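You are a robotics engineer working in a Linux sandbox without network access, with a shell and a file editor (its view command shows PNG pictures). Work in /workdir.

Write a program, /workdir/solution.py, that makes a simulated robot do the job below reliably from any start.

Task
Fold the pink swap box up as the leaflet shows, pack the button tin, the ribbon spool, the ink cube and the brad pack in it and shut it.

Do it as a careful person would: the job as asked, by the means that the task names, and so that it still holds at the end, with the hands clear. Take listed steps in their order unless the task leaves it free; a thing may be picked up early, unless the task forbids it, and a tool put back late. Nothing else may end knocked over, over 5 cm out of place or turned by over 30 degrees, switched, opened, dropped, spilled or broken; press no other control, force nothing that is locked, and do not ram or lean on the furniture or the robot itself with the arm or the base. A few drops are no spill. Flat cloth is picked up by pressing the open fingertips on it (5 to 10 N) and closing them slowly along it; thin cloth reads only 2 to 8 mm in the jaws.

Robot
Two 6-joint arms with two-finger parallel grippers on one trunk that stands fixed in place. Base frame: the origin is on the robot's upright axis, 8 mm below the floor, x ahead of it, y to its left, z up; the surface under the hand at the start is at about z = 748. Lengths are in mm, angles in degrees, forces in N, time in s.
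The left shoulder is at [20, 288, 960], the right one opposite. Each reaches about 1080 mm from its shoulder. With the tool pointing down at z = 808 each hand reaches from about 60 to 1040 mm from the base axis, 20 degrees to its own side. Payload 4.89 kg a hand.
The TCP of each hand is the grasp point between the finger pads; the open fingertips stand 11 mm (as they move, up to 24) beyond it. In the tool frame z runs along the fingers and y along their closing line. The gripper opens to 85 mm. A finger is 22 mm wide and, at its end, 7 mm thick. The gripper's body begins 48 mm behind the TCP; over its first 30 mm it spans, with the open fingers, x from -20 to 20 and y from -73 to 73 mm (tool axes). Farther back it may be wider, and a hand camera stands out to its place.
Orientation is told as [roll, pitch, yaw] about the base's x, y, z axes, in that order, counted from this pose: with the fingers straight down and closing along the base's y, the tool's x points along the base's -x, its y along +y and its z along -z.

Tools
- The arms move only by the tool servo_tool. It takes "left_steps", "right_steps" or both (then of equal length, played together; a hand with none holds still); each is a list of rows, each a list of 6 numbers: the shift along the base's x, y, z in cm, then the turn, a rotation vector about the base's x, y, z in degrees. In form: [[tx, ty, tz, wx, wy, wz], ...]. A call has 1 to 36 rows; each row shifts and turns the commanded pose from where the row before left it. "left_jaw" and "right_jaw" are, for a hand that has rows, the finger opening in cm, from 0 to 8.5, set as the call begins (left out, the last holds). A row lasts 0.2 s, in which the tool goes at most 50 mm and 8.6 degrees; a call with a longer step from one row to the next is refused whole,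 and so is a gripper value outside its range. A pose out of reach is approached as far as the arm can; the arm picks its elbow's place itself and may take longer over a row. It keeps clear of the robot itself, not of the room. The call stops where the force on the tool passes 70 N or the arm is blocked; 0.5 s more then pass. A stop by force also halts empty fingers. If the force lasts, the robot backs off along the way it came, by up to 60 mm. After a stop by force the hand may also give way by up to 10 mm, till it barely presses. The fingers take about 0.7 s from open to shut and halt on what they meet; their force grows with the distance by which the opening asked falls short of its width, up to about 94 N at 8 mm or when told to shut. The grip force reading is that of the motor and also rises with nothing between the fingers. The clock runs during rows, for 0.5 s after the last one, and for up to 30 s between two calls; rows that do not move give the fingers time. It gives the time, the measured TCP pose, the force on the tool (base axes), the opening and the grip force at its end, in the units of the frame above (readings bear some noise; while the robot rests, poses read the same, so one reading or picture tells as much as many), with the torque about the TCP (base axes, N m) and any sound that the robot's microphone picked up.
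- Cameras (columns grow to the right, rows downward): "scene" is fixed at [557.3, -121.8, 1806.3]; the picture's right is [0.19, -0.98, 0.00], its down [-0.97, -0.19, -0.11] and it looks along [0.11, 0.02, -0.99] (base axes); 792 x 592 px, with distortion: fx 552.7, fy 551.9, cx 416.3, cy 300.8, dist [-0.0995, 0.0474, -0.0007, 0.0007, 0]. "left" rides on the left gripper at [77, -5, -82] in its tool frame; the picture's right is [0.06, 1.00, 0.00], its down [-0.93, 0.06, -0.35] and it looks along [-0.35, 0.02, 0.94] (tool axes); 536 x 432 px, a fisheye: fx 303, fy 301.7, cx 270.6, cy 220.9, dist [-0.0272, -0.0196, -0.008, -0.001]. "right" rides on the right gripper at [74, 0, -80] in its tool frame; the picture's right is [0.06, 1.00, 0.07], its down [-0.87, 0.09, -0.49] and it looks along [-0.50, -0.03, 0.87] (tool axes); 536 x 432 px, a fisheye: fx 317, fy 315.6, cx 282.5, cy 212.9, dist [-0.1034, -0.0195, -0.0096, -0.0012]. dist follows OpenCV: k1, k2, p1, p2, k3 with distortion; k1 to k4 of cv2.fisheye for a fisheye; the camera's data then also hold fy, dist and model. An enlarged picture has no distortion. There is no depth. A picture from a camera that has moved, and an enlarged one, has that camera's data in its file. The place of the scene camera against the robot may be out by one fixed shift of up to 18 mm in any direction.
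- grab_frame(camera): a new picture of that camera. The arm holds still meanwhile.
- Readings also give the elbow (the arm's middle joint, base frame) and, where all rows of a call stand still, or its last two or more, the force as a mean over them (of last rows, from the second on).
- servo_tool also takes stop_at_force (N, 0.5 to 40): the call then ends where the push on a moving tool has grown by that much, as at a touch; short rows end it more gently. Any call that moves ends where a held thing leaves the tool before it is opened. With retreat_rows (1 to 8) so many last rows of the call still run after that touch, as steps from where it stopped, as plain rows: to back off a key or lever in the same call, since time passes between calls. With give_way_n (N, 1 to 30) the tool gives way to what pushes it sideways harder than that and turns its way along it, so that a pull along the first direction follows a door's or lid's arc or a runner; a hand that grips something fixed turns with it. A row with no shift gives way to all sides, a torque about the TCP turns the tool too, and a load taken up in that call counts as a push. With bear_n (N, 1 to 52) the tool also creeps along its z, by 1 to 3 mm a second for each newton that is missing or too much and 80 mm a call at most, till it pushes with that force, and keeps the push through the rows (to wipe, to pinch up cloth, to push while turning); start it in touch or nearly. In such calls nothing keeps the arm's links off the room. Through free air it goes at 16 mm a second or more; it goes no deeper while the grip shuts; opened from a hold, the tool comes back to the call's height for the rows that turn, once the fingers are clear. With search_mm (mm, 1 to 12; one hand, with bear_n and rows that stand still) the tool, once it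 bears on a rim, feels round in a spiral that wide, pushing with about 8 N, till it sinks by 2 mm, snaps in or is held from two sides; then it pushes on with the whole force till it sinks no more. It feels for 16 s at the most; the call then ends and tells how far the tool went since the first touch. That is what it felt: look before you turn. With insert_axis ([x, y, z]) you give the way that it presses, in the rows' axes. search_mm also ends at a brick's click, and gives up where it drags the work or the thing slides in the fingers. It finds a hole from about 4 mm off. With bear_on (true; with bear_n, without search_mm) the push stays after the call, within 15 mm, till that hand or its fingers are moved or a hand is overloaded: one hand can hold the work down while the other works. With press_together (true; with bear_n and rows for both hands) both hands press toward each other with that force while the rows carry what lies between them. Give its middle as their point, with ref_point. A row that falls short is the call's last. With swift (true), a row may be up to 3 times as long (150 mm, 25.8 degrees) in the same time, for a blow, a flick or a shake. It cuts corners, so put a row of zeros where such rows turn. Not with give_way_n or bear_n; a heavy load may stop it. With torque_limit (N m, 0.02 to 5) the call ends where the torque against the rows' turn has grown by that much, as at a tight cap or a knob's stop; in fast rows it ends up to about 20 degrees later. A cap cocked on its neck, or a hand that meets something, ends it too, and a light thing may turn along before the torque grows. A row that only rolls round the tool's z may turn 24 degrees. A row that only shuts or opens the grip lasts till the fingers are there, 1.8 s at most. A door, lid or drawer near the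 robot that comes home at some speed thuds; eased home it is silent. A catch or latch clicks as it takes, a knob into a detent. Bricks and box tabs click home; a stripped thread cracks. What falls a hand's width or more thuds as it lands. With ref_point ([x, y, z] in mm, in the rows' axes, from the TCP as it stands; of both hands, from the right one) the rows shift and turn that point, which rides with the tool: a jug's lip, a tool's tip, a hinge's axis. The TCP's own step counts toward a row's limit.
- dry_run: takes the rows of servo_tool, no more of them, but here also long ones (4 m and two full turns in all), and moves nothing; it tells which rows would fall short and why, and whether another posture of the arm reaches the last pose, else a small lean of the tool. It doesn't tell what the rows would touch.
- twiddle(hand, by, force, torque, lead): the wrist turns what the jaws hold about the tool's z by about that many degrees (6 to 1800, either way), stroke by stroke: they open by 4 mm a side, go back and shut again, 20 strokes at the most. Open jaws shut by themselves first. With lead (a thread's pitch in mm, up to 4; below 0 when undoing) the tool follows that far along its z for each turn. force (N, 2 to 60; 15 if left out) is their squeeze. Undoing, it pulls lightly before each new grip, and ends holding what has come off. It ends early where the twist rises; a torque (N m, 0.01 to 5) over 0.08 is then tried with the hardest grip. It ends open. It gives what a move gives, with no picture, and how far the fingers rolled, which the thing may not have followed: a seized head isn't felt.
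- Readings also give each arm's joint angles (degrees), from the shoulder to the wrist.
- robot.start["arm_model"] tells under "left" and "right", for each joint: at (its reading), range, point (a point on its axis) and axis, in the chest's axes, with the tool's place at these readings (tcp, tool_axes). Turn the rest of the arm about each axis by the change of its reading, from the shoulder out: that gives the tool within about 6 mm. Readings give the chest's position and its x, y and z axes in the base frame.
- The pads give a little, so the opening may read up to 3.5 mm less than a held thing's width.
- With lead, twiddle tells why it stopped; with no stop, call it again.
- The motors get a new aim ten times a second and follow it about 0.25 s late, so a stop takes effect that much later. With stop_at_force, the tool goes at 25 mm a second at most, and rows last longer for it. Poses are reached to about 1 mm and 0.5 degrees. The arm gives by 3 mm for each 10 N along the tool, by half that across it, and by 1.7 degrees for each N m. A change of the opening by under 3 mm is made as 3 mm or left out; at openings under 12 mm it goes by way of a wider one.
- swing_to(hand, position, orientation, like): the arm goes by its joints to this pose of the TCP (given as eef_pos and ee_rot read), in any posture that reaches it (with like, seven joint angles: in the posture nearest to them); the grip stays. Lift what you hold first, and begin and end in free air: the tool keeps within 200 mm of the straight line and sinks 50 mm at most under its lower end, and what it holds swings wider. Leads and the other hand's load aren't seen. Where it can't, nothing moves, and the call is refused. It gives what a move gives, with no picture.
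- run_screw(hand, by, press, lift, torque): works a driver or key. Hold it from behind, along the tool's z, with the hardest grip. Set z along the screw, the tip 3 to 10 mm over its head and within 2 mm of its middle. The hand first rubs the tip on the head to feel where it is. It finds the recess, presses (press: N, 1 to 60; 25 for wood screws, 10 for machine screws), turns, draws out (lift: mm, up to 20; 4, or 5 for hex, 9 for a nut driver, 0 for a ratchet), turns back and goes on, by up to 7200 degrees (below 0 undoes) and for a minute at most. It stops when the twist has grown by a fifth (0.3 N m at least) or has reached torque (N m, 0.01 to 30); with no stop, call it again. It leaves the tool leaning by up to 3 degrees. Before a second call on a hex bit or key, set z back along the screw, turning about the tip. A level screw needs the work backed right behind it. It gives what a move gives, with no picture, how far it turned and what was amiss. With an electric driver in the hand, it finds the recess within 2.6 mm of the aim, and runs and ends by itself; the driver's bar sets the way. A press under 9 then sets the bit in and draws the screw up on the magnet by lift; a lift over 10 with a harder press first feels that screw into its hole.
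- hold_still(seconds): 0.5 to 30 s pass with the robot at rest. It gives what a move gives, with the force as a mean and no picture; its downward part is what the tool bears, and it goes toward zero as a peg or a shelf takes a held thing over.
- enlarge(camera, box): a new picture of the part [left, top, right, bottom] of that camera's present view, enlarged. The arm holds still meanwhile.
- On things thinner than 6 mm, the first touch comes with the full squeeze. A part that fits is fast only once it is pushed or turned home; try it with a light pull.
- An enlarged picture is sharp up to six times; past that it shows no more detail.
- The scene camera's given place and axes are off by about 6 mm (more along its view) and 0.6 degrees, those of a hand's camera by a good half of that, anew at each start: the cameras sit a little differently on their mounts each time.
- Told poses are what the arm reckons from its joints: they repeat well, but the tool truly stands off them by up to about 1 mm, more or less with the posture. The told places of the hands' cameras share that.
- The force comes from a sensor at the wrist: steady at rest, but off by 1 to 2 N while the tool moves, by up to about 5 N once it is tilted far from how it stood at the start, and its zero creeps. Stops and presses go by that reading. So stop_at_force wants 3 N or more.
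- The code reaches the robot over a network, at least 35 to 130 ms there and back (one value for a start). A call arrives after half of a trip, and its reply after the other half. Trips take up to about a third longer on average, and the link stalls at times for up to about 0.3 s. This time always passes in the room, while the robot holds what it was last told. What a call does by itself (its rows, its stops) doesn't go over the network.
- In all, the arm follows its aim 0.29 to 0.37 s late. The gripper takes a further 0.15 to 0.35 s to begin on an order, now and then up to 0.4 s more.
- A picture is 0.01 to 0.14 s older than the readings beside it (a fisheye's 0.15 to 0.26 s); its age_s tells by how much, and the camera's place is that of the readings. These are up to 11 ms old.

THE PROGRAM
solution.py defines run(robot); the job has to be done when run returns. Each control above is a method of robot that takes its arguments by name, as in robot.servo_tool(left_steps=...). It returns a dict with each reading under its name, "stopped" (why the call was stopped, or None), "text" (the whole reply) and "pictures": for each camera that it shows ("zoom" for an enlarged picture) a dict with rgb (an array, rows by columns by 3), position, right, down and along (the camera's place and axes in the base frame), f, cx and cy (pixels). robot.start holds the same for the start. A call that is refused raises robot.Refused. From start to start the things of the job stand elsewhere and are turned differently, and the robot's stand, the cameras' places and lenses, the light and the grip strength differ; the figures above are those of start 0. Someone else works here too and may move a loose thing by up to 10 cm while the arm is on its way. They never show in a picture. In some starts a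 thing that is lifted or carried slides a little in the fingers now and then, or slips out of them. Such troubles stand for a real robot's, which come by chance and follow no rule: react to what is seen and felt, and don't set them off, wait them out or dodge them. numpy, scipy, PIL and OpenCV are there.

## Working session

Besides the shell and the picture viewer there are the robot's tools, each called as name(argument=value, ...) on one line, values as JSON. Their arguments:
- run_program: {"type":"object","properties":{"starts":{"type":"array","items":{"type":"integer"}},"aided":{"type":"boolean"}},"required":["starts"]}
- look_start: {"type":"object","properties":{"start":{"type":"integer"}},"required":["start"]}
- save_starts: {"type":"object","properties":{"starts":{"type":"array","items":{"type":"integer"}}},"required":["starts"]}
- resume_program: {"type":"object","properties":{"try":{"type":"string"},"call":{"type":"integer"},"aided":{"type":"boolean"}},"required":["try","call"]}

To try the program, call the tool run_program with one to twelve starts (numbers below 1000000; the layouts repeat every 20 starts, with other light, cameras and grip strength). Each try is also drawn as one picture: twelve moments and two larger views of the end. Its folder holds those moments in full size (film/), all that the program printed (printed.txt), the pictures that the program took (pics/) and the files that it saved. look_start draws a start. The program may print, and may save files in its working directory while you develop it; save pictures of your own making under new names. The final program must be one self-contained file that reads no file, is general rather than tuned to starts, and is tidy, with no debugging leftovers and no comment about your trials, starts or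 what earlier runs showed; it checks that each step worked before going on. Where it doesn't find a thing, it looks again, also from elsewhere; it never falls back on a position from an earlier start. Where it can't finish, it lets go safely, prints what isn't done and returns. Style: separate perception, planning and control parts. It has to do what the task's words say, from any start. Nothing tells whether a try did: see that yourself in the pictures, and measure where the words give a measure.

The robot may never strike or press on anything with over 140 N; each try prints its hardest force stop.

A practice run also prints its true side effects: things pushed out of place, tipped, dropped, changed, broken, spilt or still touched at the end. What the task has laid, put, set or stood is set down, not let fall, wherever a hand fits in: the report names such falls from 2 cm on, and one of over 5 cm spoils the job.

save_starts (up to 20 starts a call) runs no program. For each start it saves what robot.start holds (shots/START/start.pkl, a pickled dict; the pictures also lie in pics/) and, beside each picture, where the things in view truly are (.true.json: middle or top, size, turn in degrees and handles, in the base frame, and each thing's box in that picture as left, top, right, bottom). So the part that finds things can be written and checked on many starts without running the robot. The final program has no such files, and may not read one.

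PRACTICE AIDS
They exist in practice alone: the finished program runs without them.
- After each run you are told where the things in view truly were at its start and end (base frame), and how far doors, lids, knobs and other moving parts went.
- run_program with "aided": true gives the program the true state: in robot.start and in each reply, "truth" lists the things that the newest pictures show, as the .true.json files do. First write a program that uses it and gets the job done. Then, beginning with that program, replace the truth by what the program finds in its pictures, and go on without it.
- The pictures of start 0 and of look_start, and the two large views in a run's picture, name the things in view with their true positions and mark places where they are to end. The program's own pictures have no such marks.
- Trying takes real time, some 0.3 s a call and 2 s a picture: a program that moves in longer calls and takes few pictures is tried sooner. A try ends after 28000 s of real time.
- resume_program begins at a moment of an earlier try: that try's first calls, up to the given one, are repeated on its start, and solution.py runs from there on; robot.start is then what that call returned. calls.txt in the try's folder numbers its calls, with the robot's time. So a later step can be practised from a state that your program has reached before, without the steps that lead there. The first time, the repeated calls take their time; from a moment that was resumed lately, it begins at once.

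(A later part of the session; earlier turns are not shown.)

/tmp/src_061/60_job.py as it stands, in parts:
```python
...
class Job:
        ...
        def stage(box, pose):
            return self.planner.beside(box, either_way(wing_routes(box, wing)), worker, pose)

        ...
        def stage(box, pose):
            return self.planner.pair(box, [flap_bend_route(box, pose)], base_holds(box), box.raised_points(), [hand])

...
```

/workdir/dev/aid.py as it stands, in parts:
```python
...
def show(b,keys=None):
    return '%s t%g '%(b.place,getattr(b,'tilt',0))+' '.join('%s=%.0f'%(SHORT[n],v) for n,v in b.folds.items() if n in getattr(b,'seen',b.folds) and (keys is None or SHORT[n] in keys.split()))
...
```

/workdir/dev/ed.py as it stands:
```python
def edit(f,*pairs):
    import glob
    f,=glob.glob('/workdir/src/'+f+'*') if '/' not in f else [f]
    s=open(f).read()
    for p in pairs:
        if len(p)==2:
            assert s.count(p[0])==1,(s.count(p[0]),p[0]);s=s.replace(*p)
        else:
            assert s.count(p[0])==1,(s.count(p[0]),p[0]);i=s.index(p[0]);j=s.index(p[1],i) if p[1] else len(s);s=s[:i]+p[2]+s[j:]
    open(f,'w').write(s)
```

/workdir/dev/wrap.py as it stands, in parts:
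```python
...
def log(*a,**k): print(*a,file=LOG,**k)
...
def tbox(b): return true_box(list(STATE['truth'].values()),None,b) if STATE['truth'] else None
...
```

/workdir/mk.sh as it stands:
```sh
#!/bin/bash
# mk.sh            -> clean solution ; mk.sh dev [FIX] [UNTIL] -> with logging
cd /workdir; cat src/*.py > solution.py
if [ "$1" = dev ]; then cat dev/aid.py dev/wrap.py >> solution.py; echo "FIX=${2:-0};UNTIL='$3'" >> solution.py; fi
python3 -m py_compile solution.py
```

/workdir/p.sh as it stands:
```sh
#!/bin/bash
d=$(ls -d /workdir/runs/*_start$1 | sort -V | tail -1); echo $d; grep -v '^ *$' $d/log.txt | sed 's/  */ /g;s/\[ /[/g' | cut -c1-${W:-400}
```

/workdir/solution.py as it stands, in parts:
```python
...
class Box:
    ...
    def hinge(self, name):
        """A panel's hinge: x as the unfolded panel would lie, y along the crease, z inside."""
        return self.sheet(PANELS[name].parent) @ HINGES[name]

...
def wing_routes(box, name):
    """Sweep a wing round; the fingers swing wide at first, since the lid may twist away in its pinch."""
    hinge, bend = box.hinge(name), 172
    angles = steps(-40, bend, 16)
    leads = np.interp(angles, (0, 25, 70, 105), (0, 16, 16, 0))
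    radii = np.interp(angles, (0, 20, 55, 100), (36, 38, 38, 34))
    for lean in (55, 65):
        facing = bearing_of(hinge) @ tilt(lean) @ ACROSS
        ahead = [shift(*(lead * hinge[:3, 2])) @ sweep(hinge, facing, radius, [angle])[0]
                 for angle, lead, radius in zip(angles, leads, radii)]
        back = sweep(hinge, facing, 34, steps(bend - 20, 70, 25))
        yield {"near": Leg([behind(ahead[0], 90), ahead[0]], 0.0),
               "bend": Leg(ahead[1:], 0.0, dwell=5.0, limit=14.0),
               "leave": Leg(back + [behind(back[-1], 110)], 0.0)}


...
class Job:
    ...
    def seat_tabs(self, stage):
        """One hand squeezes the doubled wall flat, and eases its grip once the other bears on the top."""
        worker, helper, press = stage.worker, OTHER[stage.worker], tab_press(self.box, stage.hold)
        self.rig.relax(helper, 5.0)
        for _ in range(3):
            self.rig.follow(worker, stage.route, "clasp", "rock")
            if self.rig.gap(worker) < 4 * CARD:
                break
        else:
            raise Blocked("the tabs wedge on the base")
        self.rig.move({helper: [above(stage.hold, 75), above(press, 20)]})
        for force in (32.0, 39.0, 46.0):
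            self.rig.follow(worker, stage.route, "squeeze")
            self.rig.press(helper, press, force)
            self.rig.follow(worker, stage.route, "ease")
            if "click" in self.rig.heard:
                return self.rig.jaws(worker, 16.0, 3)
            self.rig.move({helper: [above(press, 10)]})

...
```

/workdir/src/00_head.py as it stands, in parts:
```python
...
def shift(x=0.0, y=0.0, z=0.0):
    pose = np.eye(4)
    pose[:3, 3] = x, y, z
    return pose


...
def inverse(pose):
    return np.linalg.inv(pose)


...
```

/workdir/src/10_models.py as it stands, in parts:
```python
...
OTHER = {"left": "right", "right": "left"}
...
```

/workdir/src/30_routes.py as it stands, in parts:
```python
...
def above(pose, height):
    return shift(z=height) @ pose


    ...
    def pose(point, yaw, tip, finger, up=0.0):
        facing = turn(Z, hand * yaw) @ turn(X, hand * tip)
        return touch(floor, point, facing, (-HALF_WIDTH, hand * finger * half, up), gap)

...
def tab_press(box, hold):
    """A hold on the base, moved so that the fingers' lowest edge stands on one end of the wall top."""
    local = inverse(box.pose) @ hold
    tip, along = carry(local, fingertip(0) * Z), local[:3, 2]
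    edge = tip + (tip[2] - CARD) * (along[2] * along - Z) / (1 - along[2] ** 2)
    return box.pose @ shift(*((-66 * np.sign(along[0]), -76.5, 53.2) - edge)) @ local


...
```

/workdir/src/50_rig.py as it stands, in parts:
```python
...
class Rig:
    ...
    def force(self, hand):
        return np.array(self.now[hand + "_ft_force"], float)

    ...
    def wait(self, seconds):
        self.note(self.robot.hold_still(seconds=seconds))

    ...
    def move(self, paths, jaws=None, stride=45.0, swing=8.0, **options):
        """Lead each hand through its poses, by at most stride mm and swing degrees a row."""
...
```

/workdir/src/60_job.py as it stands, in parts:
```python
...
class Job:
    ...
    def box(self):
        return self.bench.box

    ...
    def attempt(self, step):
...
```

run_program(starts=[318], aided=true)

```text
start 318: the program ran to its end; ended at 363 s after 200 calls; force stops 0; side effects: none; picture: runs/098_start318/film.png
truly, at the start (base frame, mm): pink swap box middle [780.0, 248.0, 733.0], turned 151.0 degrees; button tin middle [872.0, -94.0, 748.0], turned -65.0 degrees; pink swap box inside top [779.0, 246.0, 735.0], turned 151.0 degrees; ribbon spool middle [911.0, -198.0, 748.0], turned 164.0 degrees; ink cube middle [844.0, -146.0, 748.0], turned -33.0 degrees; brad pack middle [969.0, -108.0, 747.0], turned -52.0 degrees; pink swap box right back ear middle [626.0, 210.0, 733.0], turned to 0.0 degrees (shut 90.0, open 0.0); pink swap box right side middle [677.0, 304.0, 733.0], turned to 0.0 degrees (shut 90.0, open 0.0); pink swap box back wall middle [728.0, 154.0, 733.0], turned to -0.0 degrees (shut 90.0, open 0.0); pink swap box right lid wing middle [585.0, 113.0, 733.0], turned to 0.0 degrees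 (shut 90.0, open 0.0); pink swap box right front ear middle [729.0, 398.0, 733.0], turned to -0.0 degrees (shut 90.0, open 0.0); pink swap box lid middle [679.0, 65.0, 733.0], turned to 0.0 degrees (shut 90.0, open 0.0); pink swap box front wall middle [831.0, 341.0, 733.0], turned to -0.0 degrees (shut 90.0, open 0.0); pink swap box wall top middle [845.0, 366.0, 733.0], turned to -0.0 degrees (shut 90.0, open 0.0); pink swap box left back ear middle [831.0, 98.0, 733.0], turned to 0.0 degrees (shut 90.0, open 0.0); pink swap box left side middle [882.0, 191.0, 733.0], turned to 0.0 degrees (shut 90.0, open 0.0)
truly, at the end (base frame, mm): pink swap box middle [696.0, 101.0, 734.0], turned 152.0 degrees; button tin middle [872.0, -94.0, 748.0], turned -65.0 degrees; pink swap box inside top [695.0, 99.0, 735.0], turned 152.0 degrees; ribbon spool middle [911.0, -198.0, 748.0], turned 164.0 degrees; ink cube middle [844.0, -146.0, 748.0], turned -33.0 degrees; brad pack middle [969.0, -108.0, 747.0], turned -52.0 degrees; pink swap box right side middle [616.0, 144.0, 759.0], turned to 91.4 degrees (shut 90.0, open 0.0); pink swap box right back ear middle [603.0, 61.0, 758.0], turned to 88.0 degrees (shut 90.0, open 0.0); pink swap box lid middle [597.0, -83.0, 733.0], turned to -0.5 degrees (shut 90.0, open 0.0); pink swap box right front ear middle [679.0, 199.0, 758.0], turned to 89.6 degrees (shut 90.0, open 0.0); pink swap box right lid wing middle [502.0, -35.0, 733.0], turned to 0.0 degrees (shut 90.0, open 0.0); pink swap box left back ear middle [714.0, 2.0, 758.0], turned to 88.6 degrees (shut 90.0, open 0.0); pink swap box back wall middle [645.0, 7.0, 734.0], turned to 0.2 degrees (shut 90.0, open 0.0); pink swap box wall top middle [733.0, 170.0, 784.0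], turned to 83.7 degrees (shut 90.0, open 0.0); pink swap box lid flap middle [551.0, -168.0, 733.0], turned to -0.0 degrees (shut 90.0, open 0.0); pink swap box left lid wing middle [689.0, -136.0, 733.0], turned to 0.2 degrees (shut 90.0, open 0.0)
truly, parts that move: pink swap box right back ear turns from 90 (shut) to 0 (open) degrees: 0 at the start, -74.8 to 150.6 on the way, 88 at the end; pink swap box right side turns from 90 (shut) to 0 (open) degrees: 0 at the start, 0 to 159.7 on the way, 91.4 at the end; pink swap box back wall turns from 90 (shut) to 0 (open) degrees: -0 at the start, -1.1 to 0.3 on the way, 0.2 at the end; pink swap box right lid wing turns from 90 (shut) to 0 (open) degrees: 0 at the start, 0 to 0 on the way, 0 at the end; pink swap box right front ear turns from 90 (shut) to 0 (open) degrees: -0 at the start, -74.8 to 151.6 on the way, 89.6 at the end; pink swap box lid turns from 90 (shut) to 0 (open) degrees: 0 at the start, -0.5 to 0 on the way, -0.5 at the end; pink swap box front wall turns from 90 (shut) to 0 (open) degrees: -0 at the start, -0 to 90.5 on the way, 89.5 at the end; pink swap box wall top turns from 90 (shut) to 0 (open) degrees: -0 at the start, -0 to 98.3 on the way, 83.7 at the end
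Stopped: enough. Not done: raise the back wall; fold the lid's wings and flap; pack the button tin; pack the ribbon spool; pack the ink cube; pack the brad pack; shut the box.
```

```bash
cd /workdir && ./mk.sh && W=1200 ./p.sh 318 | grep -A4 "^# lock_front"; ls runs/098_start318/state_*; grep -n "def lock_stage" -A22 src/40_plan.py; cat rs.sh
```

```text
# lock_front t=324 c176 gl 2.0 0.86 stage 12 press r 25N l:near+roll+turn [-1 -2 1] t0 fw=90 wt=94 iw=37 l:clasp+rock [2 1 2] t0 fw=90 wt=67 iw=113 l:squeeze [0 0 5] t0 fw=90 wt=67 iw=113 press r 29N l:ease [-2 -2 -2] t0 fw=90 wt=84 iw=97 : click, click l:open+leave [0 0 -1] t0 fw=90 wt=84 iw=95 
 L16 err [2.5 -0.1 0. -0. ] 0.91 fw=89 wt=104(+20) iw=90 lfe=78 rfe=77(-13)
# raise_back t=363 c200 
real 439.2368233203888
runs/098_start318/state_0.pkl
runs/098_start318/state_102.pkl
runs/098_start318/state_115.pkl
runs/098_start318/state_128.pkl
runs/098_start318/state_141.pkl
runs/098_start318/state_155.pkl
runs/098_start318/state_176.pkl
runs/098_start318/state_200.pkl
runs/098_start318/state_21.pkl
runs/098_start318/state_43.pkl
runs/098_start318/state_75.pkl
runs/098_start318/state_89.pkl
192:    def lock_stage(self, box):
193-        routes, holds = either_way(front_lock_routes(box)), base_holds(box, SIDEWAYS)
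194-        keep_off = swept(box, *(dict(zip(FRONT, (90, 90, fold))) for fold in (0, 45)))
195-        return self.pair(box, routes, holds, keep_off, sequel=tab_press)
196-
197-    def wing_stage(self, wing, box, hand, pose):
198-        return self.beside(box, either_way(wing_routes(box, wing)), OTHER[hand], pose)
199-
200-    def flap_stage(self, box, hand, pose):
201-        return self.pair(box, list(flap_routes(box, pose)), base_holds(box), box.raised_points(), [hand])
202-
203-    def shut_stage(self, box):
204-        return self.pair(box, either_way(shut_routes(box)), wall_holds(box), np.zeros((0, 3)))
205-
206-    def margins(self, panel, box, hand, pose):
207-        """The margins for folding a wing or the flap while a hand at this pose holds the lid.
208-
209-        The box stays as it stands for the flap, so it must suit the packing and the shutting too.
210-        """
211-        if panel in WINGS:
212-            stage = self.wing_stage(panel, box, hand, pose)
213-            yield stage.score
214-            yield self.passage(box, OTHER[hand], stage.route["near"].poses[0], pose)
#!/bin/bash
# rs.sh statefile FIX < main
cd /workdir; ./mk.sh dev ${2:-0}; echo "SAVED='$(base64 -w0 runs/$1.pkl)'" >> solution.py; cat dev/res.py - >> solution.py; python3 -m py_compile solution.py
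```

```bash
cd /workdir && cat dev/res.py && ./rs.sh 098_start318/state_176 <<'E'
def main(job):
    old=Job.seat_tabs
    def seat(self,stage):
        old(self,stage)
        worker, helper, press = stage.worker, OTHER[stage.worker], tab_press(self.box, stage.hold)
        def rep(tag):
            self.rig.wait(0.5)
            t=tbox(self.box);log('\n   ',tag,show(t,'fw wt iw'),self.rig.force(helper).round(),(inverse(t.pose)@self.rig.pose(helper))[:3,3].round(1),(inverse(self.box.pose)@press)[:3,:].round(2).tolist() if tag=='click' else '')
        rep('click')
        for dy,f in ((0,32),(0,45),(2,20),(2,32),(4,20),(4,32),(-2,32)):
            p=shift(*(dy*self.box.pose[:3,1]))@press
            self.rig.move({helper:[above(press,10)]});rep('free')
            self.rig.press(helper,p,f);rep('%d %d'%(dy,f))
    Job.seat_tabs=seat
    job.attempt(job.lock_front)
E
```

```text
import base64
def resume(robot):
    S=pickle.loads(base64.b64decode(SAVED));patch_start(robot)
    robot.start['pictures']={c:dict(p,rgb=np.zeros(p['rgb'],'uint8')) for c,p in S['first'].items()}
    job=STATE['job']=Job(Spy(robot));b=job.bench;e=b.eyes;STATE['step']=S['step']
    e.mounts.update(S['mounts']);e.colours={c:p if p.ndim==2 else np.array([p,p-PINKWARD/12]) for c,p in S['pinks'].items()};e.first_poses=S['poses'];b.box=Box(*S['place']).folded(S['folds']);b.leaflet=S['leaflet'];b.items={i[0]:Item(*i) for i in S['items']}
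    b.board=S['outlines'][-1][0];job.planner.furnish(b.box,b.leaflet,b.board,S['ground']);job.unsure=[];b.settled=S.get('settled',set(TRAY) if S['step']>10 else set());job.sides=S.get('sides',SIDES)
    job.todo=list(job.steps())[S['step']:];return job
def verbose(keys):
    def after(s,r,*a):
        b=STATE['job'].box;t=tbox(b);log('\n   c%d'%s.robot.calls,*['%s%s F%s g%.0f/%.0f'%(h[0],carry(inverse(b.pose)@s.pose(h),(0,0,fingertip(s.gap(h)))).round().astype(int),(b.pose[:3,:3].T@s.force(h)).round().astype(int),s.gap(h),s.now[h+'_grasp_force']) for h in a[0]],t and show(t,keys).split(']')[1],s.heard,end='')
    spy(Rig,'play',after)
def run(robot):
    try: main(resume(robot))
    except Exception:
        import traceback;log(traceback.format_exc()[-700:])
def fine(name,pics=True):
    def after(s,r,*a):
        b=STATE['job'].box;tr=STATE['truth'].get('pink swap box '+name);t=tbox(b)
        log('\n   c%d'%s.robot.calls,*['%s%s aim%s rot%s F%s g%.1f'%(h[0],carry(inverse(b.pose)@s.pose(h),(0,0,fingertip(s.gap(h)))),b.pose[:3,:3].T@(s.aims[h]-s.pose(h))[:3,3],difference(s.aims[h],s.pose(h))[1],(b.pose[:3,:3].T@s.force(h)),s.gap(h)) for h in a[0]],tr and tr['now'],t and t.place,end='')
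        if pics and max(s.pose(h)[2,3] for h in HANDS)<b.place[2]+40: [snap(s.robot,h,'%s%02d'%(h[0],s.robot.calls)) for h in HANDS]
    spy(Rig,'play',after)
```

resume_program(try="098_start318", call=176, aided=true)

```text
start 318: the program ran to its end; ended at 412 s after 64 calls; force stops 0; side effects: none; picture: runs/099_start318/film.png
truly, at the start (base frame, mm): pink swap box middle [780.0, 248.0, 733.0], turned 151.0 degrees; button tin middle [872.0, -94.0, 748.0], turned -65.0 degrees; pink swap box inside top [779.0, 246.0, 735.0], turned 151.0 degrees; ribbon spool middle [911.0, -198.0, 748.0], turned 164.0 degrees; ink cube middle [844.0, -146.0, 748.0], turned -33.0 degrees; brad pack middle [969.0, -108.0, 747.0], turned -52.0 degrees; pink swap box right back ear middle [626.0, 210.0, 733.0], turned to 0.0 degrees (shut 90.0, open 0.0); pink swap box right side middle [677.0, 304.0, 733.0], turned to 0.0 degrees (shut 90.0, open 0.0); pink swap box back wall middle [728.0, 154.0, 733.0], turned to -0.0 degrees (shut 90.0, open 0.0); pink swap box right lid wing middle [585.0, 113.0, 733.0], turned to 0.0 degrees (shut 90.0, open 0.0); pink swap box right front ear middle [729.0, 398.0, 733.0], turned to -0.0 degrees (shut 90.0, open 0.0); pink swap box lid middle [679.0, 65.0, 733.0], turned to 0.0 degrees (shut 90.0, open 0.0); pink swap box front wall middle [831.0, 341.0, 733.0], turned to -0.0 degrees (shut 90.0, open 0.0); pink swap box wall top middle [845.0, 366.0, 733.0], turned to -0.0 degrees (shut 90.0, open 0.0); pink swap box left back ear middle [831.0, 98.0, 733.0], turned to 0.0 degrees (shut 90.0, open 0.0); pink swap box left side middle [882.0, 191.0, 733.0], turned to 0.0 degrees (shut 90.0, open 0.0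)
truly, at the end (base frame, mm): pink swap box middle [703.0, 105.0, 734.0], turned 157.0 degrees; button tin middle [872.0, -94.0, 748.0], turned -65.0 degrees; pink swap box inside top [702.0, 103.0, 736.0], turned 157.0 degrees; ribbon spool middle [911.0, -198.0, 748.0], turned 164.0 degrees; ink cube middle [844.0, -146.0, 748.0], turned -33.0 degrees; brad pack middle [969.0, -108.0, 747.0], turned -52.0 degrees; pink swap box right side middle [619.0, 141.0, 759.0], turned to 91.5 degrees (shut 90.0, open 0.0); pink swap box right back ear middle [614.0, 57.0, 758.0], turned to 88.1 degrees (shut 90.0, open 0.0); pink swap box right front ear middle [677.0, 201.0, 758.0], turned to 89.6 degrees (shut 90.0, open 0.0); pink swap box lid middle [621.0, -87.0, 733.0], turned to -0.7 degrees (shut 90.0, open 0.0); pink swap box right lid wing middle [522.0, -48.0, 732.0], turned to 0.0 degrees (shut 90.0, open 0.0); pink swap box wall top middle [733.0, 177.0, 784.0], turned to 93.3 degrees (shut 90.0, open 0.0); pink swap box back wall middle [661.0, 7.0, 734.0], turned to -0.1 degrees (shut 90.0, open 0.0); pink swap box left back ear middle [729.0, 8.0, 759.0], turned to 88.6 degrees (shut 90.0, open 0.0); pink swap box lid flap middle [582.0, -176.0, 732.0], turned to -0.0 degrees (shut 90.0, open 0.0); pink swap box inner wall middle [732.0, 174.0, 759.0], turned to 85.9 degrees (shut 90.0, open 0.0)
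truly, parts that move: pink swap box right back ear turns from 90 (shut) to 0 (open) degrees: 0 at the start, -74.8 to 150.6 on the way, 88.1 at the end; pink swap box right side turns from 90 (shut) to 0 (open) degrees: 0 at the start, 0 to 159.7 on the way, 91.5 at the end; pink swap box back wall turns from 90 (shut) to 0 (open) degrees: -0 at the start, -1.9 to 0.3 on the way, -0.1 at the end; pink swap box right lid wing turns from 90 (shut) to 0 (open) degrees: 0 at the start, 0 to 0 on the way, 0 at the end; pink swap box right front ear turns from 90 (shut) to 0 (open) degrees: -0 at the start, -74.8 to 151.6 on the way, 89.6 at the end; pink swap box lid turns from 90 (shut) to 0 (open) degrees: 0 at the start, -0.7 to 0 on the way, -0.7 at the end; pink swap box front wall turns from 90 (shut) to 0 (open) degrees: -0 at the start, -0 to 90.5 on the way, 89.5 at the end; pink swap box wall top turns from 90 (shut) to 0 (open) degrees: -0 at the start, -0 to 98.4 on the way, 93.3 at the end
```

```bash
cd /workdir && ./mk.sh && cut -c1-330 runs/099_start318/log.txt
```

```text
# lock_front  t=324 c0  gl 1.9 0.89 stage 12 press r 24N l:near+roll+turn [ 0 -5  0]  t0 fw=90 wt=97 iw=39 
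  STOP@10 stopped in row 3 (left hand): the held thing left the tool; the commanded pose is now the measured one []
 l:clasp+rock [2 1 4]  t0 fw=90 wt=63 iw=117  l:squeeze [0 1 4]  t0 fw=90 wt=63 iw=117  press r 30N l:ease [-2 -2 -1]  t1 fw=90 wt=88 iw=92 : click, click dwell 0N 28N wt=89 iw=90 fw=89
    click [697.  102.6 732.  152.3] t2 fw=89 wt=89 iw=90 [-0. -3. 27.] [-69.1 -74.6  77.7] [[-0.56, 0.71, 0.44, -70.19], [0.56, 0.71, -0.44, -72.31], [-0.62, 0.0, -0.79, 78.65]]
 dwell 0N 2N wt=89 fw=89 iw=91
    free [696.  101.8 732.  152.2] t0 fw=89 wt=89 iw=91 [ 1. -0. -1.] [-70.2 -72.   88.6] 
 press r 27N dwell 1N 27N wt=92 iw=87 fw=89
    0 32 [696.2 102.2 732.  152.4] t4 fw=89 wt=92 iw=87 [ 2. -3. 27.] [-69.7 -75.3  77.4] 
 dwell 1N 1N wt=92 fw=90 iw=87
    free [696.  102.2 732.  152.2] t0 fw=90 wt=92 iw=87 [ 1.  0. -1.] [-70.  -72.2  88.7] 
 press r 40N dwell 3N 40N wt=95 iw=85 fw=90
    0 45 [696.6 103.  732.  152.7] t6 fw=90 wt=95 iw=85 [ 2. -6. 39.] [-69.8 -75.6  77.1] 
 dwell 1N 1N wt=95 fw=90 iw=85
    free [696.4 102.8 732.  152.7] t0 fw=90 wt=95 iw=85 [ 1.  0. -0.] [-70.2 -70.4  88.7] 
 press r 17N dwell 1N 17N wt=95 iw=85 fw=90
    2 20 [696.6 103.2 732.  152.7] t2 fw=90 wt=95 iw=85 [ 1. -4. 17.] [-70.2 -70.9  76.2] 
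 dwell 1N 1N wt=95 fw=90 iw=85
    free [696.6 103.8 732.  152.7] t1 fw=90 wt=95 iw=85 [ 1. -0. -0.] [-70.5 -69.2  88.6] 
 press r 27N dwell 2N 28N wt=95 iw=86 fw=90
    2 32 [697.2 104.4 732.  153. ] t3 fw=90 wt=95 iw=86 [-0. -7. 27.] [-69.9 -69.9  75.2] 
 dwell 1N 2N wt=93 iw=86 fw=90
    free [697.8 105.4 732.  153. ] t1 fw=90 wt=93 iw=86 [ 1. -0. -0.] [-70.5 -67.4  88.4] 
 press r 17N dwell 2N 18N wt=93 iw=86 fw=90
    4 20 [698.6 106.  732.  153.4] t1 fw=90 wt=93 iw=86 [-1. -6. 17.] [-69.3 -65.2  71.7] 
 dwell 0N 1N wt=93 iw=86 fw=90
    free [699.8 105.4 732.  154.5] t1 fw=90 wt=93 iw=86 [ 1. -0. -1.] [-70.4 -65.   88.8] 
 press r 30N dwell 5N 30N wt=95 iw=86 fw=90
    4 32 [700.4 105.8 732.  155. ] t2 fw=90 wt=95 iw=86 [-3. -8. 29.] [-68.3 -63.9  69.6] 
 dwell 1N 2N wt=93 iw=86 fw=90
    free [702.  104.8 732.  156.2] t0 fw=90 wt=93 iw=86 [ 1. -0. -1.] [-69.9 -62.2  88.7] 
 press r 29N dwell 4N 30N wt=95 iw=86 fw=90
    -2 32 [702.8 105.2 732.  156.6] t2 fw=90 wt=95 iw=86 [-1. -8. 29.] [-69.1 -66.7  73.2] 
 l:open+leave [0 0 0]  t0 fw=90 wt=93 iw=86 
  L1 moved [9. 2. 6.] 0.95 fw=89 wt=97(+4) iw=89 ls=91 rs=90 lfe=81 rfe=77(-13) lbe=90 rbe=89
```

```bash
cd /workdir && cp -r src dev/src_097 && python3 - <<'E'
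exec(open('dev/ed.py').read())
edit('60',("(32.0, 39.0, 46.0)","(35.0, 41.0, 47.0)"))
edit('30',("box.hinge(name), 172","box.hinge(name), 161"))
E
./mk.sh dev && grep -n "35.0, 41.0\|hinge(name), 161" solution.py; tail -1 solution.py
```

```text
1092:    hinge, bend = box.hinge(name), 161
2153:        for force in (35.0, 41.0, 47.0):
FIX=0;UNTIL=''
```

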